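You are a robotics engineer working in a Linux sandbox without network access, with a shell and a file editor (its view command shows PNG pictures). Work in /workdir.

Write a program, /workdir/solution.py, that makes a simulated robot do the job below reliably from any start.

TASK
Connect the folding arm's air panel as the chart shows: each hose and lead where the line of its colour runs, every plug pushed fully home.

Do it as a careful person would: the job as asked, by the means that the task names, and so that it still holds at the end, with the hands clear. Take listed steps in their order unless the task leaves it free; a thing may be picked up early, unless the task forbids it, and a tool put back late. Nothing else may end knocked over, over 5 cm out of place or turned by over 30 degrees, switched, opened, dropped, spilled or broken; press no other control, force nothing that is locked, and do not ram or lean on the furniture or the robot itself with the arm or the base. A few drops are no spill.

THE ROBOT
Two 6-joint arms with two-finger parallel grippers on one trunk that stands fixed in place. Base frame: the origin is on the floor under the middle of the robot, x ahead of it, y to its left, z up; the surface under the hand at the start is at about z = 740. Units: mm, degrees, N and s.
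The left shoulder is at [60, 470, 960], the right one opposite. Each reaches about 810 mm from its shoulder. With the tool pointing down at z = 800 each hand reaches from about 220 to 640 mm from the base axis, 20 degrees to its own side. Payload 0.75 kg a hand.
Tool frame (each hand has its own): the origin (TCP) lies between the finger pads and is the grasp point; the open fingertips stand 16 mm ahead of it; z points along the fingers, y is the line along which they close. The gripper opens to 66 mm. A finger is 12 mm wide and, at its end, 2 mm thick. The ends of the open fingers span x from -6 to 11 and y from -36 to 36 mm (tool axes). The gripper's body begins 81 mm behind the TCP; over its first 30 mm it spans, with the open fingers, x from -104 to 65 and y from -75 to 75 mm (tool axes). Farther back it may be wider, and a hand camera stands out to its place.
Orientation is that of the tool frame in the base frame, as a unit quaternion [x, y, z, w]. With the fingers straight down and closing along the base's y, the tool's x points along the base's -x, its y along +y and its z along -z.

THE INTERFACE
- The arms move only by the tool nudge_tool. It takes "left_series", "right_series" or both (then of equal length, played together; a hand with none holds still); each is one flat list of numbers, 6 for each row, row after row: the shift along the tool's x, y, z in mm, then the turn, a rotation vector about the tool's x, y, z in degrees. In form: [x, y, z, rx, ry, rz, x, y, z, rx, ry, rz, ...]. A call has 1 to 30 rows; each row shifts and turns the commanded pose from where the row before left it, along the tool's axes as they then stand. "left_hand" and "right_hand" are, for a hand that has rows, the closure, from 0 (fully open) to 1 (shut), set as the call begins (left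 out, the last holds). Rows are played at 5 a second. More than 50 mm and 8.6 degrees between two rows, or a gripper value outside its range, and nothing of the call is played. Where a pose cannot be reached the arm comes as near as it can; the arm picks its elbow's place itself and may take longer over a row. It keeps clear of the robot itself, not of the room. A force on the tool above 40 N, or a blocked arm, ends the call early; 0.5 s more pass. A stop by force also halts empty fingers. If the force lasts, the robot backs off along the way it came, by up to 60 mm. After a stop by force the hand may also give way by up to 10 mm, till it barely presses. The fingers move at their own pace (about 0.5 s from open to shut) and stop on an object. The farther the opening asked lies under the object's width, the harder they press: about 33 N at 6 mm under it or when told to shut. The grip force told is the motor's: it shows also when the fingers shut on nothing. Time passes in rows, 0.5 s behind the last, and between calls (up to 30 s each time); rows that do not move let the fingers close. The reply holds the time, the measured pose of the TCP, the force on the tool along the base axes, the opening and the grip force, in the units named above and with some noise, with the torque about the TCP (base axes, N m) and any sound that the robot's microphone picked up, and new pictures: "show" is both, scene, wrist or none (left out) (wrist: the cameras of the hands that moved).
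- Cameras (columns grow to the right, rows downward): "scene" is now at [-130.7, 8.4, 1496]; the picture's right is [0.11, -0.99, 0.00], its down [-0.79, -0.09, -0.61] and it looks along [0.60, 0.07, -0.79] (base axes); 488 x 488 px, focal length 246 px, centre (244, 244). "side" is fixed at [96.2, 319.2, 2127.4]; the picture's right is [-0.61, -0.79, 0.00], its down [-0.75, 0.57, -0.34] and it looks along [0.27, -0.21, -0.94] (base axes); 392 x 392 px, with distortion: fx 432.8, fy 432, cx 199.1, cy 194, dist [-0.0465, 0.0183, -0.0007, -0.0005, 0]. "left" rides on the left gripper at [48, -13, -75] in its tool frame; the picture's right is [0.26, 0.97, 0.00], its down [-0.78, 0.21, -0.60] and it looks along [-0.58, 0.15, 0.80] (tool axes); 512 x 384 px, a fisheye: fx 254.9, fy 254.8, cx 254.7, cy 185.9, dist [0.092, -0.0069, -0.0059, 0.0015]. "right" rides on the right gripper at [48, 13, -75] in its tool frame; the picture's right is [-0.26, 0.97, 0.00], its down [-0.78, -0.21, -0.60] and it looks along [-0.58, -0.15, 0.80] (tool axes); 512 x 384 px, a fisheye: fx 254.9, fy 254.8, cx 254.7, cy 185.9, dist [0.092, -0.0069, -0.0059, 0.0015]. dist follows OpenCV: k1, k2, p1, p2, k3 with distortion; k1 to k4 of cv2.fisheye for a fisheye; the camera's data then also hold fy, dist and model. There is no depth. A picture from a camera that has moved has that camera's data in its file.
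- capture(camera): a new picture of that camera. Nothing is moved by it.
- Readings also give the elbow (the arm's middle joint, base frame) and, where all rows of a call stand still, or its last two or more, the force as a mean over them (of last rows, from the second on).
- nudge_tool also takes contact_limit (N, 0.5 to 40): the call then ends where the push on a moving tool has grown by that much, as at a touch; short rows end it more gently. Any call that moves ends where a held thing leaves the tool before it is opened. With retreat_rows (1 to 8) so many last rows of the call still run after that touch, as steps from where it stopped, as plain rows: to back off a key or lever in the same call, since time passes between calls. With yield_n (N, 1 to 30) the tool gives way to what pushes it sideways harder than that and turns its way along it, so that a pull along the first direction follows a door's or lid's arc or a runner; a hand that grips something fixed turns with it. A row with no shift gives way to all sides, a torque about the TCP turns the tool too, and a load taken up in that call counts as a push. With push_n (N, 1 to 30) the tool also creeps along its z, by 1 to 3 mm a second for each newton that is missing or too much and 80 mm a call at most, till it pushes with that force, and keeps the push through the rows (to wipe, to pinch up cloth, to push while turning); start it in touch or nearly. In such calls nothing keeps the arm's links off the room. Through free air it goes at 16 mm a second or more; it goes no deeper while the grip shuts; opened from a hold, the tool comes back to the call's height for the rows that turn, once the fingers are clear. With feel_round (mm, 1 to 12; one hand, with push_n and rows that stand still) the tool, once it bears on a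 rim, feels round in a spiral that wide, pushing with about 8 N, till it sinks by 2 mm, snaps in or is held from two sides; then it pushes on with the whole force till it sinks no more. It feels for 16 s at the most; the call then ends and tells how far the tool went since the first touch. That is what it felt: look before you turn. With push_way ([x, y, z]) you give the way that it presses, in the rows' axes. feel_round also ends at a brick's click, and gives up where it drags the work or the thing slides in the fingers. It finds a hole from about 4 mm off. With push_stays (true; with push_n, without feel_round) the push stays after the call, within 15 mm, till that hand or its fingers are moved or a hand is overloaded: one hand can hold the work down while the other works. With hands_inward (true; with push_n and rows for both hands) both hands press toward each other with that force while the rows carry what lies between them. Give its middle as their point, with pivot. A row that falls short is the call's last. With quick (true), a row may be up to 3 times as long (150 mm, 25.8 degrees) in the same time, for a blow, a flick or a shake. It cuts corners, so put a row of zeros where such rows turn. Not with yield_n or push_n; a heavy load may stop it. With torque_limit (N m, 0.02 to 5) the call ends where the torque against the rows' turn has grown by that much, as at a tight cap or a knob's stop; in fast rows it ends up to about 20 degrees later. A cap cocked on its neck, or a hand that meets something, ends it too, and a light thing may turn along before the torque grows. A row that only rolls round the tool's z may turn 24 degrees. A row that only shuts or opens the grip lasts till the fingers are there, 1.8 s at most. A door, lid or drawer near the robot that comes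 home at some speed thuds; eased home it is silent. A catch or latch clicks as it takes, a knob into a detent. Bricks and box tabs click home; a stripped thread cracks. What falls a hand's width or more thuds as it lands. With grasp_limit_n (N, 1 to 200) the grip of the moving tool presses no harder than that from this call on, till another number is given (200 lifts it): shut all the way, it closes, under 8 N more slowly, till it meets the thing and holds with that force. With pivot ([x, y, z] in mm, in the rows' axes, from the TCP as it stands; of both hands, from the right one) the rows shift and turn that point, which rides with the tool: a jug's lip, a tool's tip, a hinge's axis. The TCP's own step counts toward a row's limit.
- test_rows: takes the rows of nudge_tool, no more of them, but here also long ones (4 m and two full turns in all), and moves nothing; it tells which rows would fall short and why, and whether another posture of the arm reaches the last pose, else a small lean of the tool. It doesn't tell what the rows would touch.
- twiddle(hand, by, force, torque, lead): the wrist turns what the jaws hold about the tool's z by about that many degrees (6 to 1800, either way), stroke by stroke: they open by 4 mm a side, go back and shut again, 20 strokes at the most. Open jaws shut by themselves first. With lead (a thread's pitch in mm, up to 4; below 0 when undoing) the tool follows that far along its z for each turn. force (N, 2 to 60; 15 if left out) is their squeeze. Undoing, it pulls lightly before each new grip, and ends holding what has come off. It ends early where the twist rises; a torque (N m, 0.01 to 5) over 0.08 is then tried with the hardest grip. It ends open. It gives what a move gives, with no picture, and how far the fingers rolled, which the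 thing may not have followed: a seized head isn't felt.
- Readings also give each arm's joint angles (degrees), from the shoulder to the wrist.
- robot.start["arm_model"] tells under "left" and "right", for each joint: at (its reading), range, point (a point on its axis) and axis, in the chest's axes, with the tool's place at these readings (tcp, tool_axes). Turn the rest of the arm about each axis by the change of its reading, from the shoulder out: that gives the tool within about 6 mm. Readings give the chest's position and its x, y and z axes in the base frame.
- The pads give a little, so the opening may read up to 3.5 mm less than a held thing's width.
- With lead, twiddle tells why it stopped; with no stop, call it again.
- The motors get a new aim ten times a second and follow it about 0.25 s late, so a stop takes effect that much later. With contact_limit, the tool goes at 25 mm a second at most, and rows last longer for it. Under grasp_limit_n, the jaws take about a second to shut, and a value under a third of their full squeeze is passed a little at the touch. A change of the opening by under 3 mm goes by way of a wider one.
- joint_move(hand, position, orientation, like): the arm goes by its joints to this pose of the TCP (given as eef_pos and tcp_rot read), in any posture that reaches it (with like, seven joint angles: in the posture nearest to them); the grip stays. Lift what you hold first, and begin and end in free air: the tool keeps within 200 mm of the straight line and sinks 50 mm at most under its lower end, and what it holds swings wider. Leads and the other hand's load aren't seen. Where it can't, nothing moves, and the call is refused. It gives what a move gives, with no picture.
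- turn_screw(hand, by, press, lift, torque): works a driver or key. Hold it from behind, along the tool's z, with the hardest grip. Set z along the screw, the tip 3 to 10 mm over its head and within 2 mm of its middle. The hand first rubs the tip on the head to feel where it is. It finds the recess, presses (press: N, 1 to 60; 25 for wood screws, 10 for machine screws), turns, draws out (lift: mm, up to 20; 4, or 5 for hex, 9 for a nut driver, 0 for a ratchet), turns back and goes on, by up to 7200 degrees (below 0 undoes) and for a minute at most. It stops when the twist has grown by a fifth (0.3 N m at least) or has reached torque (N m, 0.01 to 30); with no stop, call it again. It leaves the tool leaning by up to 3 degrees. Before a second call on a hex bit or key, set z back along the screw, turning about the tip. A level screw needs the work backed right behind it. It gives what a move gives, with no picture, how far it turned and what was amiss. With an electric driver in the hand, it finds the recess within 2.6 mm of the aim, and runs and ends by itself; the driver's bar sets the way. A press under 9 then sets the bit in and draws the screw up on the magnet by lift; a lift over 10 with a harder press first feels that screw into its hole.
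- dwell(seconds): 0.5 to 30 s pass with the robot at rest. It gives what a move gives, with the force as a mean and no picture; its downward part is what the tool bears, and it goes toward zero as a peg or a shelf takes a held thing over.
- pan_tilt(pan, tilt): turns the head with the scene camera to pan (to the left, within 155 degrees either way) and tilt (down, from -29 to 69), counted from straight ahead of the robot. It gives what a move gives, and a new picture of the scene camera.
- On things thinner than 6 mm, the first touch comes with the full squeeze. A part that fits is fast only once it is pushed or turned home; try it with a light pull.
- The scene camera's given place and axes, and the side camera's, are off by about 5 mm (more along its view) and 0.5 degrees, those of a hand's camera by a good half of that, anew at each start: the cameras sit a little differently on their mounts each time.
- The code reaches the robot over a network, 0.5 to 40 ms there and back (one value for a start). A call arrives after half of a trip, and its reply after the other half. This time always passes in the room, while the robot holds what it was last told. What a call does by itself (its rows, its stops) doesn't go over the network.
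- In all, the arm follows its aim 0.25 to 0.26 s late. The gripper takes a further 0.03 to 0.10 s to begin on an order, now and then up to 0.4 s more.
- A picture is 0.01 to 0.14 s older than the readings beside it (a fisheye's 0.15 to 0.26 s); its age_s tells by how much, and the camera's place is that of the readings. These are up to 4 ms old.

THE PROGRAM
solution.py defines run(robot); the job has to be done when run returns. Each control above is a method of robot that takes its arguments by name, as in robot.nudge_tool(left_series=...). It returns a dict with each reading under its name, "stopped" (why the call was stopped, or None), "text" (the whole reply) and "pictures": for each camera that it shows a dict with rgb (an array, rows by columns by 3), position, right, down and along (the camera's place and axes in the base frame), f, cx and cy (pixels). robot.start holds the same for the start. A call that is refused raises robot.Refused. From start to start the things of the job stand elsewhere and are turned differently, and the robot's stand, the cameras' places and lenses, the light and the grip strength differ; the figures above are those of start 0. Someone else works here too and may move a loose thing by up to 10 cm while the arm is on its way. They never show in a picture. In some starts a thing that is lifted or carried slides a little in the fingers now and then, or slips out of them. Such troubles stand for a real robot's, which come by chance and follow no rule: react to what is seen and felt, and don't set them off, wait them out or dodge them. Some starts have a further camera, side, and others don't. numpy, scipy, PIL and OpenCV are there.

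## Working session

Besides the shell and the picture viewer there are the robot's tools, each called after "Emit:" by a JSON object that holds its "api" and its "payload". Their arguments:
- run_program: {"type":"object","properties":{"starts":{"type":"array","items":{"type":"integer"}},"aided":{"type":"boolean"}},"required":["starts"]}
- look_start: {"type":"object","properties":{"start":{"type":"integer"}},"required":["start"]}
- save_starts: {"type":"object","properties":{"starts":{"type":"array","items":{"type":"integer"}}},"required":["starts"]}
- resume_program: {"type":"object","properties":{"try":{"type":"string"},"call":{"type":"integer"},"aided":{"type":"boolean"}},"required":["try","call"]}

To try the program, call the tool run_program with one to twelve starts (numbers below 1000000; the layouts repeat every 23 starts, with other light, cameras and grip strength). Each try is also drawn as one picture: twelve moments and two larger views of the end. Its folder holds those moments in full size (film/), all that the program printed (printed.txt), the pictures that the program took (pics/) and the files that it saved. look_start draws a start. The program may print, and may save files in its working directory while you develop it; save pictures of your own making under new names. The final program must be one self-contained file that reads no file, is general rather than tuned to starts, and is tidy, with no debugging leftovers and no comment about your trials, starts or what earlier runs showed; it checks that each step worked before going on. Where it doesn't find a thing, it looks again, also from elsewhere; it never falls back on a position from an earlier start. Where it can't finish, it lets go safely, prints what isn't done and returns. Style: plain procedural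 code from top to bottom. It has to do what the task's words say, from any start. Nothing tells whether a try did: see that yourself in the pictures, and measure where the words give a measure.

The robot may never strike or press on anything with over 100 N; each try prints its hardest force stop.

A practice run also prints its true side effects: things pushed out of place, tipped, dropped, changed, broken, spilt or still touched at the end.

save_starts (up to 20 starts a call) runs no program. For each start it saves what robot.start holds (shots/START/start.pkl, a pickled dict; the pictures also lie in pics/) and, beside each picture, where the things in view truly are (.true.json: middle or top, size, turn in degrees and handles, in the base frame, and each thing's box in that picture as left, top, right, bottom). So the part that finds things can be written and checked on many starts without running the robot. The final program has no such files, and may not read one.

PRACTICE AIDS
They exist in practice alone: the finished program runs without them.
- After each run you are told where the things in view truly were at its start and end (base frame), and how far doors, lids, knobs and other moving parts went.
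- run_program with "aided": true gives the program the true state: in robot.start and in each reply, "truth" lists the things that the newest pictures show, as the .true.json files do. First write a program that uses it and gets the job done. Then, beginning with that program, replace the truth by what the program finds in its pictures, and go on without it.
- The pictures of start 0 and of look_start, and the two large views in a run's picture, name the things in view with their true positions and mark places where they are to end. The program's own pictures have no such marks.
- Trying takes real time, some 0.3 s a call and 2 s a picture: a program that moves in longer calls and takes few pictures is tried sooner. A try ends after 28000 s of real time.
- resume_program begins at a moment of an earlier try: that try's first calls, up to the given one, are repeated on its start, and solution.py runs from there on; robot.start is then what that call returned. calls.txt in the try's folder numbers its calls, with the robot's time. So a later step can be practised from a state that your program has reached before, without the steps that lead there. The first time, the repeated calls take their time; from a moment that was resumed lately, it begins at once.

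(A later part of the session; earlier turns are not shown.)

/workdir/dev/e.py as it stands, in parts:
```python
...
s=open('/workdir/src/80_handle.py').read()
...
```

Emit:
{"api": "run_program", "payload": {"starts": [0,3,5,9,16,21], "aided": true}}

```text
start 0: the program ran to its end; ended at 783 s after 545 calls; force stops 2, the hardest at 40 N; side effects: none; picture: runs/017_start0/film.png
truly, at the start (base frame, mm): blue hose middle [403.0, 392.0, 743.0]; blue hose plug middle [339.0, 300.0, 747.0], turned 150.0 degrees; blue hose plug middle [383.0, 281.0, 747.0], turned 149.0 degrees; red hose middle [471.0, 469.0, 746.0]; red hose plug middle [476.0, 354.0, 747.0], turned -168.0 degrees; red hose plug middle [517.0, 370.0, 747.0], turned -170.0 degrees; green hose middle [297.0, -237.0, 743.0]; green hose plug middle [342.0, -133.0, 747.0], turned -32.0 degrees; green hose plug middle [381.0, -162.0, 747.0], turned -27.0 degrees; black lead middle [647.0, -289.0, 743.0]; black lead plug middle [594.0, -192.0, 746.0], turned 24.0 degrees; black lead plug middle [640.0, -179.0, 746.0], turned 32.0 degrees; yellow lead middle [550.0, 445.0, 745.0]; yellow lead plug middle [591.0, 344.0, 746.0], turned 34.0 degrees; yellow lead plug middle [633.0, 370.0, 746.0], turned 35.0 degrees
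truly, at the end (base frame, mm): blue hose middle [507.0, 171.0, 867.0]; blue hose plug middle [458.0, 200.0, 796.0], turned -153.0 degrees; blue hose plug middle [457.0, 122.0, 796.0], turned -90.0 degrees; red hose middle [592.0, 188.0, 819.0]; red hose plug middle [580.0, 250.0, 796.0], turned -103.0 degrees; red hose plug middle [619.0, 273.0, 752.0], turned 174.0 degrees; green hose middle [500.0, 56.0, 817.0]; green hose plug middle [580.0, 136.0, 796.0], turned 65.0 degrees; green hose plug middle [458.0, 26.0, 796.0], turned 20.0 degrees; black lead middle [634.0, 3.0, 831.0]; black lead plug middle [580.0, -46.0, 798.0], turned 44.0 degrees; black lead plug middle [625.0, -83.0, 752.0], turned 2.0 degrees; yellow lead middle [632.0, 99.0, 831.0]; yellow lead plug middle [580.0, 193.0, 798.0], turned 119.0 degrees; yellow lead plug middle [580.0, -4.0, 798.0], turned 169.0 degrees
80,-46,798/1 T625,-83,752/65
473 search black [550. 420. 740.]  T580,-46,798/1 T625,-83,752/65
475 search black [660. 420. 740.]  T580,-46,798/1 T625,-83,752/65
477 search black [420. 420. 740.]  T580,-46,798/1 T625,-83,752/65
479 search black [290. 420. 740.]  T580,-46,798/1 T625,-83,752/65
481 search blue [378. 282. 740.] blu334.1,298.8,747.3 h-112 r-0 s0.81 blu378.5,280.6,747.4 h-112 r1 s0.78 T339,300,747/90 T383,281,747/90
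481 PLAN blu334.1,298.8,747.3 h-112 r-0 s0.81 OUT 1.0 left (0, 0, 37) straight None t 698.8
483  near blu331.2,296.4,747.2 h-112 r1 s0.79 T339,300,747/90 T383,281,747/90
486  over blu330.5,296.5,747.1 h-113 r1 s0.82
488  down [-0.   1.5  1.2] F[ 4.  0. 10.]
491   held along 23.1 perp -7.8 y -0.5 a 53.4 s0.76 o13.6 T335,301,798/91 Ta53
491  plug in OUT left cost 0.8 28.0
493   held along 23.5 perp -7.9 y 0.1 a 52.7 s0.73 o13.6 T455,203,851/1
493   socket [ 1.7 -0.   0.7] 1 True
495   held along 23.2 perp -8.8 y 0.5 a 56.1 s0.75 o13.6 T457,200,824/1
495   socket [ 1.1 -0.1  0.5] 1 True
498   dab [-0.4  0.9  1.8]
500    push 9 [-1.   0.2 -6.1] F[2. 1. 4.] 
501    push 14 [ -1.1   0.2 -10.1] F[ 7. -5. 13.] 
   [502] None {'heard': 'snap'}
502    push 19 [ -1.1   0.6 -14.3] F[13. -8. 11.] snap
508 search blue [340. 296. 740.] blu390.1,267.9,747.3 h-176 r-3 s0.59 T458,200,796/1 T394,268,749/81
508 PLAN blu390.1,267.9,747.3 h-176 r-3 s0.59 P 12.0 left (0, 0, 5) lean blu308.6,198.6,747.4 h-135 r0 s0.00 t 734.6
510  near blu389.7,266.0,747.1 h-174 r-3 s0.79 T458,200,796/1 T394,268,749/81
512  over blu388.3,265.4,747.7 h-174 r-9 s0.66
514  down [ 0.3 -0.5  0.5] F[ 3. -2. 14.]
517   held along 18.8 perp -7.1 y 0.2 a 83.8 s0.55 o13.2 T392,270,800/81 Ta85
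520  set down [-0.2  0.4  2.2] F[-8.  8. 16.] T458,200,796/1 T315,203,751/91
523   held along 20.6 perp -2.7 y -0.1 a 61.4 s0.66 o14.4 T319,207,755/110 Ta63
526   held along 20.6 perp -2.4 y -0.1 a 63.7 s0.73 o13.2 T320,207,803/110 Ta64
526  plug in P left cost 2.6 4.0
528   held along 21.1 perp -3.2 y 0.5 a 63.8 s0.65 o13.2 T460,124,851/1
528   socket [ 0.5 -1.3  0.8] 1 False
530   held along 21.0 perp -3.3 y 0.4 a 64.0 s0.68 o13.2 T458,123,826/0
530   socket [ 0.5 -0.9 -0.7] 2 True
533   dab [-0.2  0.1  2.5]
535    push 9 [-0.   0.3 -6.7] F[ 4. -3.  6.] 
536    push 14 [ -1.1   1.  -11.7] F[ 9. -9. 11.] 
   [537] None {'heard': 'snap'}
537    push 19 [ -1.4   0.6 -13.5] F[ 11. -10.  17.] snap
home: ['SW', 'HOME', 'B', 'UP', 'DOWN', 'ARM', 'OUT', 'P']
real 1059 sim 783.1 2, the hardest at 40 N

start 3: the program ran to its end; ended at 596 s after 397 calls; force stops 0; side effects: none; picture: runs/017_start3/film.png
truly, at the start (base frame, mm): blue hose middle [399.0, 446.0, 743.0]; blue hose plug middle [398.0, 334.0, 747.0], turned -174.0 degrees; blue hose plug middle [445.0, 343.0, 747.0], turned -174.0 degrees; red hose middle [542.0, 417.0, 743.0]; red hose plug middle [501.0, 311.0, 747.0], turned -1.0 degrees; red hose plug middle [549.0, 304.0, 747.0], turned 0.0 degrees; green hose middle [434.0, -299.0, 743.0]; green hose plug middle [403.0, -191.0, 747.0], turned 8.0 degrees; green hose plug middle [451.0, -187.0, 747.0], turned 13.0 degrees; black lead middle [597.0, -323.0, 743.0]; black lead plug middle [576.0, -214.0, 746.0], turned 6.0 degrees; black lead plug middle [624.0, -215.0, 746.0], turned 14.0 degrees; yellow lead middle [674.0, 388.0, 743.0]; yellow lead plug middle [603.0, 304.0, 746.0], turned 110.0 degrees; yellow lead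 plug middle [646.0, 281.0, 746.0], turned 80.0 degrees
truly, at the end (base frame, mm): blue hose middle [504.0, 114.0, 877.0]; blue hose plug middle [458.0, 72.0, 796.0], turned 118.0 degrees; blue hose plug middle [458.0, 150.0, 796.0], turned -160.0 degrees; red hose middle [536.0, 133.0, 822.0]; red hose plug middle [580.0, 200.0, 796.0], turned 115.0 degrees; red hose plug middle [458.0, 24.0, 797.0], turned -149.0 degrees; green hose middle [503.0, 8.0, 837.0]; green hose plug middle [458.0, -24.0, 796.0], turned 15.0 degrees; green hose plug middle [579.0, 86.0, 797.0], turned 59.0 degrees; black lead middle [615.0, -40.0, 824.0]; black lead plug middle [580.0, -97.0, 799.0], turned 73.0 degrees; black lead plug middle [620.0, -134.0, 752.0], turned 19.0 degrees; yellow lead middle [607.0, 87.0, 803.0]; yellow lead plug middle [580.0, 144.0, 799.0], turned 126.0 degrees; yellow lead plug middle [637.0, 192.0, 749.0], turned 157.0 degrees

324 search black [290.   0. 740.]  T580,-97,799/3 T620,-134,752/66
326 search black [550. 210. 740.]  T580,-97,799/3 T620,-134,752/66
328 search black [660. 210. 740.]  T580,-97,799/3 T620,-134,752/66
330 search black [420. 210. 740.]  T580,-97,799/3 T620,-134,752/66
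332 search black [290. 210. 740.]  T580,-97,799/3 T620,-134,752/66
334 search black [550. 420. 740.]  T580,-97,799/3 T620,-134,752/66
336 search black [660. 420. 740.]  T580,-97,799/3 T620,-134,752/66
338 search black [420. 420. 740.]  T580,-97,799/3 T620,-134,752/66
340 search black [290. 420. 740.]  T580,-97,799/3 T620,-134,752/66
342 search blue [444. 353. 740.] blu398.0,339.7,747.9 h-77 r1 s0.84 blu444.7,350.2,748.3 h-77 r2 s0.82 T398,334,747/90 T445,343,747/90
342 PLAN blu444.7,350.2,748.3 h-77 r2 s0.82 OUT 1.2 left (0, 0, 37) straight None t 522.4
344  near blu444.4,348.2,748.0 h-78 r1 s0.80 T398,334,747/90 T445,343,747/90
347  over blu444.3,348.1,748.7 h-78 r0 s0.73
349  down [-0.1 -0.6 -2. ] F[1. 2. 5.]
352   held along 23.9 perp -4.7 y -0.3 a 53.2 s0.85 o13.5 T441,343,795/90 Ta53
352  plug in OUT left cost 0.9 16.0
354   held along 24.3 perp -5.1 y 0.9 a 53.5 s0.88 o13.5 T458,150,852/0
354   socket [0.3 0.2 0.2] 1 False
356   held along 24.2 perp -4.9 y 1.0 a 53.7 s0.81 o13.5 T458,150,823/1
356   socket [-0.4 -0.4 -0.2] 2 True
359   dab [ 0.1 -0.1  1.5]
361    push 9 [-0.5  0.5 -6.6] F[ 6. -2.  5.] 
362    push 14 [-0.7  0.5 -8.9] F[10. -9. 11.] 
   [363] None {'heard': 'snap'}
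363    push 19 [ -1.2   0.8 -13.4] F[12. -2. 14.] snap
369 search blue [448. 304. 740.] blu391.5,312.9,747.1 h150 r-1 s0.77 T392,307,748/90 T457,150,796/2
369 PLAN blu391.5,312.9,747.1 h150 r-1 s0.77 P 4.3 left (0, 0, 22) straight None t 559.4
371  near blu391.9,312.5,747.4 h150 r-0 s0.84 T392,307,748/90 T457,150,796/2
373  over blu392.8,311.9,749.1 h150 r1 s0.82
375  down [-1.3  0.5 -1. ] F[-2.  2.  3.]
378   held along 23.4 perp -6.9 y 1.1 a 68.0 s0.82 o13.5 T392,306,796/91 Ta68
378  plug in P left cost 3.6 0.0
380   held along 23.0 perp -7.8 y 1.1 a 67.8 s0.71 o13.5 T460,72,852/1
380   socket [ 0.4 -0.8  0.6] 1 False
382   held along 22.6 perp -7.9 y 0.9 a 68.0 s0.78 o13.5 T458,72,825/1
382   socket [-0.3 -0.4 -0.3] 1 True
385   dab [-0.1  1.   2. ]
387    push 9 [-0.7  0.3 -7. ] F[ 6. -7.  7.] 
388    push 14 [-0.9  0.7 -9.8] F[ 8. -9. 13.] 
   [389] None {'heard': 'snap'}
389    push 19 [ -1.4   0.7 -13.7] F[ 6. -4. 17.] snap
home: ['SW', 'B', 'UP', 'DOWN', 'A', 'ARM', 'OUT', 'P']
real 786 sim 595.9 None

start 5: the program ran to its end; ended at 670 s after 480 calls; force stops 1, the hardest at 40 N; side effects: none; picture: runs/017_start5/film.png
truly, at the start (base frame, mm): blue hose middle [394.0, 450.0, 743.0]; blue hose plug middle [408.0, 338.0, 747.0], turned -166.0 degrees; blue hose plug middle [453.0, 354.0, 747.0], turned -166.0 degrees; red hose middle [519.0, 417.0, 743.0]; red hose plug middle [498.0, 306.0, 747.0], turned 9.0 degrees; red hose plug middle [546.0, 307.0, 747.0], turned 10.0 degrees; green hose middle [331.0, -319.0, 743.0]; green hose plug middle [341.0, -206.0, 747.0], turned -13.0 degrees; green hose plug middle [387.0, -221.0, 747.0], turned -8.0 degrees; black lead middle [568.0, -304.0, 743.0]; black lead plug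 middle [519.0, -205.0, 746.0], turned 21.0 degrees; black lead plug middle [566.0, -193.0, 746.0], turned 29.0 degrees; yellow lead middle [703.0, 438.0, 743.0]; yellow lead plug middle [644.0, 345.0, 746.0], turned 117.0 degrees; yellow lead plug middle [689.0, 328.0, 746.0], turned 88.0 degrees
truly, at the end (base frame, mm): blue hose middle [507.0, 112.0, 875.0]; blue hose plug middle [458.0, 72.0, 796.0], turned 119.0 degrees; blue hose plug middle [458.0, 150.0, 797.0], turned -169.0 degrees; red hose middle [538.0, 130.0, 822.0]; red hose plug middle [580.0, 200.0, 797.0], turned 107.0 degrees; red hose plug middle [458.0, 24.0, 796.0], turned -149.0 degrees; green hose middle [497.0, 7.0, 823.0]; green hose plug middle [579.0, 86.0, 796.0], turned 8.0 degrees; green hose plug middle [458.0, -24.0, 796.0], turned 84.0 degrees; black lead middle [571.0, -100.0, 841.0]; black lead plug middle [580.0, -96.0, 798.0], turned 77.0 degrees; black lead plug middle [458.0, -89.0, 799.0], turned 60.0 degrees; yellow lead middle [625.0, 88.0, 836.0]; yellow lead plug middle [580.0, 144.0, 799.0], turned 118.0 degrees; yellow lead plug middle [654.0, 162.0, 752.0], turned 144.0 degrees
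/92
405   held along 23.6 perp -5.3 y -0.2 a 63.3 s0.76 o12.4 T527,-210,751/111 Ta64
408   held along 23.4 perp -5.2 y -0.4 a 63.3 s0.82 o11.5 T527,-210,799/110 Ta63
408  plug in COIL right cost 2.4 88.0
410   held along 23.0 perp -5.6 y -0.1 a 66.6 s0.72 o11.5 T461,-88,850/1
410   socket [-0.8  0.7 -0. ] 2 False
412   held along 23.6 perp -5.9 y -0.1 a 63.8 s0.71 o11.5 T460,-88,824/2
412   socket [-1.4 -0.5 -1. ] 2 True
415   dab [ 0.5 -0.3  2.6]
417    push 9 [ 0.7  0.3 -3.7] F[3. 2. 8.] 
418    push 14 [ 0.2  0.3 -5.5] F[10.  7. 13.] 
   [419] None {'heard': 'snap'}
419    push 19 [-0.9  0.3 -9.3] F[ 8.  6. 19.] snap
427 search blue [412. 343. 740.] blu457.7,354.8,746.9 h-73 r3 s0.77 blu412.5,339.2,746.5 h-71 r2 s0.75 T408,338,747/90 T453,354,747/90
427 PLAN blu457.7,354.8,746.9 h-73 r3 s0.77 OUT 1.3 left (0, 0, 37) straight None t 598.9
429  near blu459.0,352.9,746.4 h-70 r1 s0.86 T408,338,747/90 T453,354,747/90
431  over blu457.6,353.2,746.0 h-71 r0 s0.79
433  down [0.6 0.4 1.3] F[ 0. -1.  8.]
436   held along 23.6 perp -7.6 y 0.3 a 53.3 s0.75 o13.7 T456,355,799/91 Ta54
436  plug in OUT left cost 0.8 16.0
438   held along 23.1 perp -7.2 y -0.7 a 53.9 s0.75 o13.7 T458,149,852/0
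438   socket [ 0.4  0.9 -0.3] 2 True
440   held along 23.5 perp -7.2 y -0.5 a 53.6 s0.71 o13.7 T459,151,825/0
440   socket [-0.9  0.4 -0.4] 1 True
443   dab [ 0.4 -0.1  2.4]
445    push 9 [-0.1 -0.1 -8.1] F[2. 1. 6.] 
   [446] None {'heard': 'snap'}
446    push 14 [ -0.4   0.4 -12.8] F[11. -9. 10.] snap
452 search blue [459. 297. 740.] blu406.4,308.8,745.8 h144 r-5 s0.66 T402,308,748/90 T458,150,797/0
452 PLAN blu406.4,308.8,745.8 h144 r-5 s0.66 P 4.1 left (0, 0, 22) straight None t 633.7
454  near blu406.0,308.8,745.7 h146 r1 s0.86 T402,308,748/90 T458,150,797/0
456  over blu405.6,308.2,745.9 h146 r1 s0.79
458  down [-1.3  0.   2.3] F[ 6. -3. 16.]
461   held along 22.6 perp -10.2 y -0.9 a 67.6 s0.74 o13.7 T401,308,798/90 Ta67
461  plug in P left cost 3.5 0.0
463   held along 22.4 perp -9.8 y -0.6 a 67.7 s0.66 o13.7 T457,72,851/0
463   socket [-0.  0.  0.] 0 False
465   held along 22.0 perp -10.3 y -0.5 a 67.6 s0.63 o13.7 T457,73,824/0
465   socket [0.1 0.1 0.2] 1 True
468   dab [0.  0.2 2.8]
470    push 9 [ 0.3 -0.2 -6.7] F[ 4. -2.  5.] 
471    push 14 [ 0.3 -0.1 -9.8] F[ 3. -3. 14.] 
   [472] None {'heard': 'snap'}
472    push 19 [ -0.    0.1 -13.7] F[  8. -11.  18.] snap
home: ['SW', 'B', 'UP', 'DOWN', 'A', 'ARM', 'COIL', 'OUT', 'P']
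real 990 sim 669.9 1, the hardest at 40 N

start 9: the program ran to its end; ended at 525 s after 369 calls; force stops 0; side effects: none; picture: runs/017_start9/film.png
truly, at the start (base frame, mm): blue hose middle [381.0, 312.0, 743.0]; blue hose plug middle [318.0, 219.0, 747.0], turned 152.0 degrees; blue hose plug middle [362.0, 201.0, 747.0], turned 153.0 degrees; red hose middle [508.0, 436.0, 744.0]; red hose plug middle [472.0, 327.0, 747.0], turned 167.0 degrees; red hose plug middle [512.0, 327.0, 747.0], turned 169.0 degrees; green hose middle [402.0, -320.0, 743.0]; green hose plug middle [346.0, -223.0, 747.0], turned 22.0 degrees; green hose plug middle [392.0, -208.0, 747.0], turned 27.0 degrees; black lead middle [493.0, -334.0, 743.0]; black lead plug middle [477.0, -224.0, 746.0], turned 4.0 degrees; black lead plug middle [525.0, -228.0, 746.0], turned 12.0 degrees; yellow lead middle [572.0, 416.0, 744.0]; yellow lead plug middle [599.0, 306.0, 746.0], turned -158.0 degrees; yellow lead plug middle [633.0, 330.0, 746.0], turned -157.0 degrees
truly, at the end (base frame, mm): blue hose middle [509.0, 108.0, 863.0]; blue hose plug middle [458.0, 150.0, 796.0], turned -164.0 degrees; blue hose plug middle [457.0, 72.0, 797.0], turned -91.0 degrees; red hose middle [529.0, 137.0, 829.0]; red hose plug middle [580.0, 200.0, 797.0], turned 54.0 degrees; red hose plug middle [458.0, 25.0, 796.0], turned 128.0 degrees; green hose middle [500.0, 7.0, 817.0]; green hose plug middle [579.0, 86.0, 796.0], turned 40.0 degrees; green hose plug middle [458.0, -24.0, 797.0], turned 0.0 degrees; black lead middle [557.0, -83.0, 822.0]; black lead plug middle [580.0, -96.0, 798.0], turned 68.0 degrees; black lead plug middle [458.0, -89.0, 799.0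], turned 27.0 degrees; yellow lead middle [572.0, 194.0, 804.0]; yellow lead plug middle [580.0, 143.0, 798.0], turned 101.0 degrees; yellow lead plug middle [665.0, 196.0, 749.0], turned 49.0 degrees
eld along 23.8 perp -5.4 y -0.0 a 59.4 s0.76 o12.6 T534,-213,750/107 Ta60
296   held along 23.9 perp -5.4 y 0.0 a 60.6 s0.79 o11.6 T533,-212,796/106 Ta59
296  plug in COIL right cost 1.8 88.0
298   held along 23.8 perp -6.3 y 0.8 a 60.7 s0.73 o11.6 T461,-86,853/1
298   socket [-2.   0.7 -0.9] 2 False
300   held along 23.6 perp -6.4 y 1.0 a 60.7 s0.74 o11.6 T460,-87,825/1
300   socket [-2.9 -1.8 -1.6] 1 True
303   dab [ 0.6 -1.7  5. ]
305    push 9 [ 1.2 -0.4 -3.7] F[-2. -0.  8.] 
   [306] None {'heard': 'snap'}
306    push 14 [ 1.3  0.1 -8. ] F[ 7.  6. 11.] snap
314 search blue [368. 203. 740.] blu364.6,202.1,747.5 h-113 r1 s0.83 blu320.9,221.0,746.2 h-114 r1 s0.73 T318,219,747/90 T362,201,747/90
314 PLAN blu320.9,221.0,746.2 h-114 r1 s0.73 OUT 1.2 left (0, 0, 37) straight None t 452.1
316  near blu317.2,217.4,745.9 h-113 r-1 s0.73 T318,219,747/90 T362,201,747/90
319  over blu317.4,216.9,746.5 h-114 r-1 s0.82
321  down [-0.1  1.6  1. ] F[-5.  3. 12.]
324   held along 24.0 perp -7.8 y 0.4 a 53.4 s0.76 o13.4 T319,219,797/90 Ta54
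324  plug in OUT left cost 0.8 16.0
326   held along 23.0 perp -7.7 y -0.4 a 55.8 s0.82 o13.4 T459,149,852/2
326   socket [-0.4  1.6 -0.5] 1 False
328   held along 22.9 perp -7.7 y -0.3 a 55.7 s0.84 o13.4 T459,151,825/1
328   socket [-0.8 -0.7 -0.7] 1 True
331   dab [-0.1 -0.3  2.7]
333    push 9 [-0.7  0.4 -4.3] F[ 5. -6.  5.] 
334    push 14 [-1.   0.4 -8.7] F[ 9. -7. 11.] 
   [335] None {'heard': 'snap'}
335    push 19 [ -0.8   0.4 -13.6] F[ 11. -10.  14.] snap
341 search blue [329. 219. 740.] blu376.8,190.7,747.0 h-150 r0 s0.61 T458,150,796/1 T375,189,748/90
341 PLAN blu376.8,190.7,747.0 h-150 r0 s0.61 P 8.6 left (0, 12, 29) straight None t 488.1
343  near blu375.3,187.2,745.9 h-150 r1 s0.87 T458,150,796/1 T375,189,748/90
345  over blu375.0,187.2,745.8 h-150 r-0 s0.86
347  down [-0.4  0.2  2.2] F[-8.  6. 13.]
350   held along 22.4 perp -10.5 y -0.3 a 61.3 s0.65 o13.4 T376,189,797/90 Ta61
350  plug in P left cost 2.0 -4.0
352   held along 21.6 perp -10.6 y -0.6 a 61.8 s0.72 o13.6 T458,72,853/1
352   socket [1.3 0.4 0.2] 2 False
354   held along 21.4 perp -10.1 y -0.4 a 62.0 s0.71 o13.6 T458,74,825/1
354   socket [-0.3 -0.8 -0.3] 1 True
357   dab [-0.2  0.7  1.5]
359    push 9 [-0.6 -0.1 -6.2] F[ 5. -3.  6.] 
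360    push 14 [-0.8 -0.2 -9.7] F[ 8. -8. 13.] 
   [361] None {'heard': 'snap'}
361    push 19 [ -1.9  -0.4 -13.4] F[  9. -12.  13.] snap
home: ['SW', 'B', 'UP', 'DOWN', 'A', 'ARM', 'COIL', 'OUT', 'P']
real 761 sim 525.4 None

start 16: the program ran to its end; ended at 817 s after 593 calls; force stops 0; side effects: none; picture: runs/017_start16/film.png
truly, at the start (base frame, mm): blue hose middle [423.0, 440.0, 743.0]; blue hose plug middle [394.0, 331.0, 747.0], turned 171.0 degrees; blue hose plug middle [442.0, 329.0, 747.0], turned 172.0 degrees; red hose middle [520.0, 434.0, 743.0]; red hose plug middle [495.0, 325.0, 747.0], turned 7.0 degrees; red hose plug middle [543.0, 324.0, 747.0], turned 8.0 degrees; green hose middle [395.0, -223.0, 744.0]; green hose plug middle [329.0, -131.0, 747.0], turned -157.0 degrees; green hose plug middle [373.0, -112.0, 747.0], turned -157.0 degrees; black lead middle [423.0, -305.0, 743.0]; black lead plug middle [450.0, -198.0, 746.0], turned -18.0 degrees; black lead plug middle [493.0, -220.0, 746.0], turned -3.0 degrees; yellow lead middle [648.0, 433.0, 743.0]; yellow lead plug middle [655.0, 322.0, 746.0], turned 153.0 degrees; yellow lead plug middle [701.0, 335.0, 746.0], turned 123.0 degrees
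truly, at the end (base frame, mm): blue hose middle [496.0, 114.0, 885.0]; blue hose plug middle [457.0, 72.0, 796.0], turned 136.0 degrees; blue hose plug middle [458.0, 150.0, 796.0], turned -171.0 degrees; red hose middle [568.0, 236.0, 806.0]; red hose plug middle [580.0, 200.0, 796.0], turned 110.0 degrees; red hose plug middle [591.0, 268.0, 751.0], turned 99.0 degrees; green hose middle [497.0, 13.0, 811.0]; green hose plug middle [458.0, -24.0, 796.0], turned -5.0 degrees; green hose plug middle [580.0, 86.0, 796.0], turned -125.0 degrees; black lead middle [423.0, -47.0, 771.0]; black lead plug middle [434.0, -151.0, 751.0], turned 49.0 degrees; black lead plug middle [421.0, -150.0, 748.0], turned 15.0 degrees; yellow lead middle [667.0, 185.0, 781.0]; yellow lead plug middle [580.0, 143.0, 798.0], turned 105.0 degrees; yellow lead plug middle [806.0, 271.0, 747.0], turned 120.0 degrees
6
522 search black [550. 210. 740.]  T434,-151,751/68 T421,-150,748/86
524 search black [420. 210. 740.]  T434,-151,751/68 T421,-150,748/86
526 search black [660. 210. 740.]  T434,-151,751/68 T421,-150,748/86
528 search black [290. 210. 740.]  T434,-151,751/68 T421,-150,748/86
530 search black [550. 420. 740.]  T434,-151,751/68 T421,-150,748/86
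532 search black [420. 420. 740.]  T434,-151,751/68 T421,-150,748/86
534 search black [660. 420. 740.]  T434,-151,751/68 T421,-150,748/86
536 search black [290. 420. 740.]  T434,-151,751/68 T421,-150,748/86
538 search blue [393. 339. 740.] blu441.2,332.4,746.6 h-93 r0 s0.82 blu393.9,334.9,746.4 h-93 r-0 s0.81 T394,331,747/90 T442,329,747/90
538 PLAN blu441.2,332.4,746.6 h-93 r0 s0.82 OUT 1.1 left (0, 0, 37) straight None t 743.8
540  near blu440.8,326.9,745.4 h-93 r0 s0.91 T394,331,747/90 T442,329,747/90
542  over blu440.1,327.1,745.1 h-93 r1 s0.84
544  down [-1.6  4.2  3. ] F[-5.  6. 16.]
547   held along 24.7 perp -8.0 y -0.4 a 52.9 s0.71 o13.7 T444,329,799/90 Ta52
547  plug in OUT left cost 0.8 16.0
549   held along 24.4 perp -9.3 y -0.2 a 52.9 s0.74 o13.7 T459,150,852/1
549   socket [-1.   2.5 -0.1] 2 True
551   held along 24.3 perp -9.6 y 0.1 a 53.1 s0.77 o13.7 T457,149,825/1
551   socket [-2.3  2.  -1.4] 2 True
554   dab [0.1 0.4 2. ]
556    push 9 [ 1.8  0.2 -6.6] F[4. 1. 6.] 
557    push 14 [ 2.1  0.4 -9.8] F[ 9. -7. 13.] 
   [558] None {'heard': 'snap'}
558    push 19 [  1.8   0.4 -13.8] F[ 13. -10.  16.] snap
564 search blue [445. 296. 740.] blu384.2,313.7,746.7 h151 r-1 s0.67 T385,310,748/86 T458,150,796/0
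564 PLAN blu384.2,313.7,746.7 h151 r-1 s0.67 P 4.0 left (0, 0, 22) straight None t 778.7
566  near blu384.1,313.2,745.6 h151 r-1 s0.85 T385,310,748/86 T458,150,796/0
568  over blu383.7,313.0,746.1 h151 r-3 s0.82
570  down [ 0.1 -1.1  2.5] F[ 4. -2. 18.]
573   held along 21.1 perp -11.5 y 0.4 a 68.6 s0.77 o13.7 T389,312,800/87 Ta68
573  plug in P left cost 3.8 0.0
575   held along 20.8 perp -12.0 y -0.2 a 71.2 s0.61 o13.7 T458,70,852/0
575   socket [-0.1 -0.3 -0.6] 2 False
577   held along 20.5 perp -11.9 y -0.2 a 72.5 s0.60 o13.7 T458,70,825/3
577   socket [-0.5  1.  -0.4] 1 True
580   dab [0.1 0.1 3.7]
582    push 9 [-0.9  0.3 -7.2] F[ 6. -7.  6.] 
583    push 14 [-1.1  0.2 -9.3] F[ 2.  2. 16.] 
584    push 19 [ -1.3   0.9 -11.7] F[ 13. -14.  16.] 
   [585] None {'heard': 'snap'}
585    push 24 [ -1.3   0.8 -13.3] F[11. -8. 20.] snap
home: ['SW', 'B', 'UP', 'DOWN', 'OUT', 'P']
real 1291 sim 817.0 None

start 21: the program ran to its end; ended at 612 s after 444 calls; force stops 5, the hardest at 43 N; side effects: none; picture: runs/017_start21/film.png
truly, at the start (base frame, mm): blue hose middle [399.0, 318.0, 743.0]; blue hose plug middle [390.0, 205.0, 747.0], turned -178.0 degrees; blue hose plug middle [438.0, 212.0, 747.0], turned -177.0 degrees; red hose middle [496.0, 339.0, 743.0]; red hose plug middle [482.0, 227.0, 747.0], turned 12.0 degrees; red hose plug middle [529.0, 231.0, 747.0], turned 14.0 degrees; green hose middle [295.0, -332.0, 743.0]; green hose plug middle [280.0, -220.0, 747.0], turned -1.0 degrees; green hose plug middle [328.0, -224.0, 747.0], turned 5.0 degrees; black lead middle [577.0, -405.0, 743.0]; black lead plug middle [542.0, -300.0, 746.0], turned 14.0 degrees; black lead plug middle [589.0, -295.0, 746.0], turned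 22.0 degrees; yellow lead middle [585.0, 300.0, 743.0]; yellow lead plug middle [580.0, 190.0, 746.0], turned 147.0 degrees; yellow lead plug middle [627.0, 198.0, 746.0], turned 117.0 degrees; chart middle [755.0, 33.0, 873.0], turned -90.0 degrees
truly, at the end (base frame, mm): blue hose middle [504.0, 14.0, 878.0]; blue hose plug middle [458.0, -27.0, 796.0], turned 101.0 degrees; blue hose plug middle [458.0, 50.0, 796.0], turned -178.0 degrees; red hose middle [535.0, 31.0, 814.0]; red hose plug middle [580.0, 100.0, 796.0], turned 103.0 degrees; red hose plug middle [458.0, -76.0, 796.0], turned -164.0 degrees; green hose middle [465.0, -84.0, 791.0]; green hose plug middle [418.0, -196.0, 752.0], turned 178.0 degrees; green hose plug middle [580.0, -14.0, 798.0], turned -56.0 degrees; black lead middle [551.0, -207.0, 806.0]; black lead plug middle [458.0, -189.0, 799.0], turned 169.0 degrees; black lead plug middle [580.0, -196.0, 798.0], turned 72.0 degrees; yellow lead middle [606.0, -16.0, 794.0]; yellow lead plug middle [580.0, 43.0, 798.0], turned 116.0 degrees; yellow lead plug middle [642.0, 90.0, 746.0], turned 160.0 degrees
5.6,746.7 h-82 r2 s0.77 blu441.0,223.0,746.7 h-81 r1 s0.60 T390,205,747/90 T438,212,747/90
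375 PLAN blu441.0,223.0,746.7 h-81 r1 s0.60 OUT 1.8 left (0, 0, 37) straight None t 522.6
377  near blu441.0,217.6,746.7 h-81 r0 s0.73 T390,205,747/90 T438,212,747/90
380  over blu441.6,217.8,747.3 h-81 r0 s0.75
382  down [-0.1 -0.2  1.2] F[-6.  4. 12.]
385   held along 23.1 perp -8.2 y -1.1 a 53.0 s0.86 o13.7 T437,214,798/90 Ta53
385  plug in OUT left cost 1.3 8.0
387   held along 22.9 perp -8.7 y -0.6 a 52.4 s0.77 o13.7 T457,47,851/1
387   socket [1.4 2.  0.6] 3 True
389   held along 22.9 perp -9.3 y -0.8 a 53.6 s0.83 o13.7 T458,50,824/1
389   socket [ 1.   2.3 -1.2] 2 True
392   dab [0.5 0.5 2.3]
394    push 9 [ 0.4 -0.1 -8.1] F[ 2. -0.  8.] 
395    push 14 [  0.2   0.2 -11.8] F[11. -9. 10.] 
   [396] None {'heard': 'snap'}
396    push 19 [ -0.1   0.2 -13.8] F[ 13. -13.  18.] snap
402 search blue [444. 204. 740.] blu387.8,193.1,746.2 h158 r-2 s0.74 T384,183,748/90
402 PLAN blu387.8,193.1,746.2 h158 r-2 s0.74 P 5.1 left (0, 0, 22) straight None t 559.5
404  near blu387.0,192.1,746.0 h158 r1 s0.85 T384,183,748/90
406  over blu386.9,191.3,746.5 h158 r1 s0.76
408  down [-0.1  0.3  3.3] F[-10.   7.  14.]
411   held along 22.2 perp -10.8 y -0.4 a 68.1 s0.73 o13.7 T386,183,799/89 Ta67
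411  plug in P left cost 4.1 -16.0
413   held along 22.4 perp -12.1 y -0.2 a 68.2 s0.72 o13.7 T458,-28,851/1
413   socket [-0.  0.  0.] 0 False
415   held along 22.8 perp -12.3 y -0.4 a 68.1 s0.75 o13.7 T455,-31,825/1
415   socket [ 0.   1.6 -0.2] 1 True
418   dab [ 0.1 -0.3  4.3]
420    push 9 [ 0.2  0.1 -7.3] F[ 4. -4.  7.] 
421    push 14 [-1.3  0.1 -9.7] F[ 8. -7. 15.] 
422    push 19 [ -1.5   0.3 -11. ] F[ 10. -13.  18.] 
423    push 24 [ -7.7   0.4 -19.2] F[ 10. -16.  18.] 
424    push 29 [ -7.8   0.1 -20. ] F[ 14. -16.  26.] 
428   held along 18.3 perp -19.3 y -0.9 a 60.8 s0.53 o13.7 T457,-27,799/4
428   socket [-0.  0.  0.] 0 False
431   dab [ -4.2   0.1 -10.7]
433    push 9 [-3.5 -0.3 -9. ] F[ 2. -4. 14.] 
434    push 14 [ -2.8  -0.2 -10.2] F[-0. -6. 19.] 
   [435] None {'heard': 'snap'}
435    push 19 [ -1.9  -0.9 -14.1] F[ 0. -5. 23.] snap
   [437]  the force on the tool passed its limit at 40 N (the readings are from {'d in row 1 (left hand)': 'the force on the tool passed its limit at 40 N (the readings are from after the stop); the commanded pose is now the measured one'}
home: ['SW', 'B', 'UP', 'DOWN', 'A', 'ARM', 'COIL', 'OUT', 'P']
real 922 sim 612.1 6, the hardest at 43 N
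```

```bash
cd /workdir; cat > dev/s.sh <<'E'
#!/bin/bash
# s.sh run_start [from to]: plans and troubles only
d=$(ls -d /workdir/runs/$1|head -1); f=$d/said.txt; [ -f $f ] || f=$d/printed.txt
awk -v a=${2:-0} -v b=${3:-99999} '{n=$1; gsub(/[\[\]]/,"",n); if(n+0>0) cur=n+0; if(cur>=a&&cur<=b) print}' $f | awk '/ search /{ if ($0 ~ / s[01]\./) {print; next} else {n++; last=$0; next}} {if(n) {print "   ("n" empty) " last; n=0}; print}' | grep -E "PLAN|missed|empty|limit|blocked|caged|snap$|travel|reach|left the|HAUL|slip|CHECK" | sed -e "s/ (the readings.*//; s/; the commanded.*//; s/  */ /g; s/ None t/ t/; s/ push \([0-9]*\) .*snap/ SNAP \1/" | cut -c1-${4:-135}
E
chmod +x dev/s.sh; for s in 0 3 5; do echo "== $s"; dev/s.sh 017_start$s; done
```

```text
== 0
 (1 empty) 47 search yellow [628. 368. 740.] T591,344,746/90 T633,370,746/90
49 PLAN yel588.7,342.1,746.4 h-56 r2 s0.62 SW 1.9 left (0, 0, 37) straight t 81.0
70 SNAP 19
76 PLAN yel702.0,319.8,746.0 h-16 r1 s0.59 HOME 10.1 left (0, -12, 37) straight t 121.5
97 SNAP 14
105 PLAN gre375.7,-167.9,747.7 h54 r-1 s0.72 B 4.0 right (0, 0, 45) straight t 168.4
126 SNAP 14
132 PLAN gre331.4,-109.1,748.5 h-166 r0 s0.68 UP 23.9 right (0, 0, 5) leave gre288.1,-0.5,747.4 h-165 r0 s0.00 t 207.7
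151 PLAN gre291.4,8.0,746.6 h153 r1 s0.75 UP 13.2 left (0, 0, 5) lean gre329.5,18.1,747.4 h-105 r0 s0.00 t 235.9
183 SNAP 24
189 PLAN red614.2,302.9,747.2 h119 r-2 s0.63 DOWN 25.7 left (180, 0, 29) leave red569.0,361.7,747.4 h120 r0 s0.00 t 287.1
208 PLAN red591.0,291.5,747.4 h112 r0 s0.61 DOWN 25.9 left (180, 0, 37) leave red569.5,361.9,747.4 h105 r0 s0.00 t 318.3
226 PLAN red590.8,291.8,747.5 h111 r1 s0.61 DOWN 25.9 left (180, 0, 29) leave red569.5,361.9,747.4 h105 r0 s0.00 t 347.5
 [236] the force on the tool passed its limit at 40 N
236 missed 20.4 T595,292,750/76 T612,257,751/90
242 PLAN red590.6,292.0,747.1 h114 r-1 s0.68 DOWN 26.1 left (180, 0, 22) leave red569.5,361.9,747.4 h105 r0 s0.00 t 373.6
260 PLAN red591.8,290.9,747.1 h111 r-1 s0.58 DOWN 27.1 left (0, 0, -10) lean red591.9,340.5,747.4 h15 r0 s0.00 t 403.8
 [293] the force on the tool passed its limit at 40 N
367 PLAN red579.8,336.9,746.9 h43 r2 s0.82 DOWN 6.5 left (0, 0, 22) straight t 531.6
390 SNAP 19
398 PLAN bla584.3,-196.9,747.6 h105 r-1 s0.89 ARM 6.3 right (0, 0, 29) straight t 575.4
400 PLAN bla586.2,-193.5,746.9 h106 r0 s0.70 ARM 7.7 right (0, -12, 37) straight t 581.7
419 SNAP 14
 (21 empty) 479 search black [290. 420. 740.] T580,-46,798/1 T625,-83,752/65
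481 PLAN blu334.1,298.8,747.3 h-112 r-0 s0.81 OUT 1.0 left (0, 0, 37) straight t 698.8
502 SNAP 19
508 PLAN blu390.1,267.9,747.3 h-176 r-3 s0.59 P 12.0 left (0, 0, 5) lean blu308.6,198.6,747.4 h-135 r0 s0.00 t 734.6
537 SNAP 19
== 3
47 PLAN yel601.5,311.4,746.1 h-116 r-1 s0.77 SW 8.1 left (0, 12, 37) straight t 80.5
67 SNAP 19
 (16 empty) 115 search yellow [ 290. -420. 740.] T580,144,799/3 T637,192,749/81
117 PLAN gre408.7,-190.6,747.0 h95 r-0 s0.81 B 1.6 right (0, 0, 37) straight t 180.6
138 SNAP 24
144 PLAN gre475.8,-142.6,747.2 h-119 r-0 s0.62 UP 28.6 right (180, 0, 5) leave gre308.0,20.0,747.4 h180 r0 s0.00 t 218.8
166 PLAN gre309.9,14.8,747.5 h149 r0 s0.72 UP 14.6 left (0, 0, 5) lean gre329.5,-21.9,747.4 h-105 r0 s0.00 t 269.7
195 SNAP 19
201 PLAN red500.7,318.5,748.0 h-98 r1 s0.80 DOWN 1.4 left (0, 0, 37) straight t 318.7
223 SNAP 24
229 PLAN red561.9,275.1,747.1 h135 r1 s0.72 A 14.0 left (0, 0, 5) lean red551.7,341.0,747.4 h30 r0 s0.00 t 358.9
261 SNAP 29
269 PLAN bla581.2,-209.7,746.6 h89 r-1 s0.86 ARM 3.0 right (0, 0, 37) straight t 417.4
288 SNAP 14
 (21 empty) 340 search black [290. 420. 740.] T580,-97,799/3 T620,-134,752/66
342 PLAN blu444.7,350.2,748.3 h-77 r2 s0.82 OUT 1.2 left (0, 0, 37) straight t 522.4
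363 SNAP 19
369 PLAN blu391.5,312.9,747.1 h150 r-1 s0.77 P 4.3 left (0, 0, 22) straight t 559.4
389 SNAP 19
== 5
47 PLAN yel647.2,346.2,745.7 h-108 r0 s0.51 SW 11.8 left (0, 12, 22) straight t 79.5
68 SNAP 14
 (18 empty) 116 search yellow [ 290. -420. 740.] T580,144,799/3 T654,162,752/63
118 PLAN gre388.3,-223.9,747.2 h73 r-1 s0.77 B 1.9 right (0, 0, 45) straight t 181.6
138 SNAP 14
144 PLAN gre370.9,-168.5,747.0 h-158 r0 s0.73 UP 25.9 right (0, 0, 5) leave gre288.0,0.0,747.4 h180 r0 s0.00 t 221.2
163 PLAN gre312.9,-5.0,747.3 h142 r-1 s0.63 UP 15.1 left (0, 0, 5) lean gre349.5,-1.9,747.4 h-105 r0 s0.00 t 249.8
 [196] the force on the tool passed its limit at 40 N
267 PLAN gre351.1,2.6,747.5 h-120 r1 s0.66 UP 9.1 left (0, 0, 29) straight t 372.4
289 SNAP 19
295 PLAN red501.2,308.3,746.8 h-89 r1 s0.81 DOWN 1.5 left (0, 0, 37) straight t 412.0
314 SNAP 14
320 PLAN red563.8,271.1,746.9 h130 r2 s0.61 A 13.8 left (0, 0, 5) lean red571.7,341.0,747.4 h30 r0 s0.00 t 447.6
350 SNAP 24
358 PLAN bla520.9,-208.6,747.9 h103 r-0 s0.91 ARM 2.3 right (0, 0, 37) straight t 502.2
378 SNAP 19
 (1 empty) 384 search black [ 510. -230. 740.] T580,-96,798/1 T575,-143,750/75
386 PLAN bla575.3,-150.6,746.6 h-150 r-2 s0.57 COIL 22.1 right (0, -12, -10) lean bla531.7,-221.0,746.4 h-30 r0 s0.00 t 541.4
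390 PLAN bla575.2,-151.3,747.1 h-150 r-2 s0.57 COIL 28.8 right (0, -12, -10) lean bla531.7,-221.0,746.4 h-30 r0 s0.00 t 547.0
419 SNAP 19
427 PLAN blu457.7,354.8,746.9 h-73 r3 s0.77 OUT 1.3 left (0, 0, 37) straight t 598.9
446 SNAP 14
452 PLAN blu406.4,308.8,745.8 h144 r-5 s0.66 P 4.1 left (0, 0, 22) straight t 633.7
472 SNAP 19
```

```bash
cd /workdir; for s in 9 16 21; do echo "== $s"; dev/s.sh 017_start$s; done
```

```text
== 9
47 PLAN yel600.4,306.9,745.5 h-68 r-1 s0.73 SW 2.1 left (0, 0, 37) straight t 79.5
66 SNAP 14
 (15 empty) 114 search yellow [ 290. -420. 740.] T580,143,798/1 T720,158,746/90
116 PLAN gre388.8,-213.1,746.8 h107 r0 s0.86 B 1.4 right (0, 0, 37) straight t 179.8
136 SNAP 14
142 PLAN gre352.1,-198.9,747.0 h-148 r-1 s0.77 UP 25.1 right (0, 0, 5) leave gre288.0,0.0,747.4 h180 r0 s0.00 t 214.4
161 PLAN gre302.3,5.4,747.5 h143 r0 s0.52 UP 14.6 left (0, 0, 5) lean gre329.5,-1.9,747.4 h-105 r0 s0.00 t 242.9
177 caged F[ 5. -6. -4.]
190 SNAP 14
196 PLAN red473.7,332.4,746.6 h158 r-2 s0.59 DOWN 3.3 left (0, 0, 29) straight t 289.4
216 SNAP 19
222 PLAN red470.8,278.1,747.0 h165 r1 s0.69 A 7.2 left (0, 0, 29) straight t 322.6
242 SNAP 19
250 PLAN bla473.4,-228.6,746.2 h85 r-3 s0.86 ARM 1.8 right (0, 0, 45) straight t 359.6
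270 SNAP 14
276 PLAN bla537.3,-183.8,746.3 h-145 r1 s0.77 COIL 14.6 right (0, 0, 5) lean bla531.7,-221.0,746.4 h-30 r0 s0.00 t 398.4
278 PLAN bla538.5,-178.8,745.8 h-145 r1 s0.78 COIL 15.4 right (0, 0, -10) lean bla531.7,-221.0,746.4 h-30 r0 s0.00 t 401.6
306 SNAP 14
314 PLAN blu320.9,221.0,746.2 h-114 r1 s0.73 OUT 1.2 left (0, 0, 37) straight t 452.1
335 SNAP 19
341 PLAN blu376.8,190.7,747.0 h-150 r0 s0.61 P 8.6 left (0, 12, 29) straight t 488.1
361 SNAP 19
== 16
47 PLAN yel654.1,323.8,746.6 h-74 r2 s0.57 SW 3.7 left (0, 0, 37) straight t 79.5
67 SNAP 19
 (20 empty) 115 search yellow [ 290. -420. 740.] T580,143,798/1 T806,271,747/90
117 PLAN gre329.5,-135.8,747.3 h114 r1 s0.76 B 1.4 right (0, 0, 37) straight t 181.3
137 SNAP 19
143 PLAN gre371.6,-113.4,748.2 h158 r0 s0.67 UP 25.6 right (180, 0, 5) leave gre308.0,20.0,747.4 h180 r0 s0.00 t 216.2
164 PLAN gre315.7,24.3,746.7 h143 r2 s0.67 UP 14.7 left (0, 0, 5) lean gre329.5,-1.9,747.4 h-105 r0 s0.00 t 252.4
226 SNAP 19
232 PLAN red493.4,328.7,746.7 h-91 r0 s0.77 DOWN 1.4 left (0, 0, 37) straight t 333.6
253 SNAP 19
259 PLAN red556.4,283.2,747.1 h127 r2 s0.66 A 12.8 left (0, 0, 5) lean red571.7,341.0,747.4 h30 r0 s0.00 t 371.5
361 PLAN red563.5,344.4,746.6 h32 r0 s0.69 A 2.3 left (0, 0, 37) straight t 491.1
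464 PLAN red591.7,267.0,751.1 h-97 r-39 s0.54 A 2.6 left (0, 0, 45) straight t 617.6
466 PLAN red592.8,263.2,754.8 h-103 r5 s0.61 A 4.8 left (0, 0, 29) straight t 622.0
 (1 empty) 470 search red [592. 263. 740.] T580,200,796/0 T592,265,755/59
472 PLAN red595.4,268.6,747.7 h-122 r0 s0.62 A 8.7 left (0, 12, 29) straight t 632.2
474 PLAN red591.5,263.2,758.6 h-103 r-44 s0.56 A 5.8 left (0, 12, 45) straight t 637.2
 (1 empty) 478 search red [593. 266. 740.] T580,200,796/0 T592,265,755/59
480 PLAN red617.8,299.6,751.6 h39 r-39 s0.68 A 2.7 left (0, 0, 45) straight t 646.0
 (21 empty) 536 search black [290. 420. 740.] T434,-151,751/68 T421,-150,748/86
538 PLAN blu441.2,332.4,746.6 h-93 r0 s0.82 OUT 1.1 left (0, 0, 37) straight t 743.8
558 SNAP 19
564 PLAN blu384.2,313.7,746.7 h151 r-1 s0.67 P 4.0 left (0, 0, 22) straight t 778.7
585 SNAP 24
== 21
47 PLAN yel582.8,199.9,745.4 h-75 r-5 s0.56 SW 2.8 left (0, 0, 45) straight t 80.9
67 SNAP 14
 (19 empty) 115 search yellow [ 290. -420. 740.] T580,43,798/1 T642,90,746/90
117 PLAN gre290.2,-217.4,746.4 h87 r-2 s0.73 B 1.5 right (0, 0, 45) straight t 182.2
139 SNAP 24
145 PLAN gre357.3,-195.8,747.2 h169 r1 s0.64 UP 8.0 right (0, 0, 29) straight t 222.3
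166 SNAP 24
 [171] the force on the tool passed its limit at 40 N
 [172] the force on the tool passed its limit at 40 N
 [173] the force on the tool passed its limit at 40 N
 [175] the force on the tool passed its limit at 43 N
 [177] the arm was blocked
182 PLAN red484.8,238.3,746.8 h-85 r1 s0.77 DOWN 1.9 left (0, 0, 37) straight t 274.7
204 SNAP 19
210 PLAN red550.4,199.5,747.2 h147 r-1 s0.78 A 15.5 left (0, 0, 5) lean red551.7,241.0,747.4 h30 r0 s0.00 t 314.8
212 PLAN red551.8,196.2,747.4 h147 r0 s0.64 A 17.2 left (0, 0, -10) lean red531.7,241.0,747.4 h30 r0 s0.00 t 317.5
283 SNAP 14
291 PLAN bla599.6,-287.7,746.5 h98 r1 s0.78 ARM 3.6 right (0, 0, 37) straight t 412.3
330 SNAP 14
336 PLAN bla540.9,-282.0,746.3 h-155 r0 s0.79 COIL 11.5 right (0, 0, 5) lean bla531.7,-301.0,746.4 h-30 r0 s0.00 t 468.2
367 SNAP 19
375 PLAN blu441.0,223.0,746.7 h-81 r1 s0.60 OUT 1.8 left (0, 0, 37) straight t 522.6
396 SNAP 19
402 PLAN blu387.8,193.1,746.2 h158 r-2 s0.74 P 5.1 left (0, 0, 22) straight t 559.5
435 SNAP 19
 [437] the force on the tool passed its limit at 40 N
```

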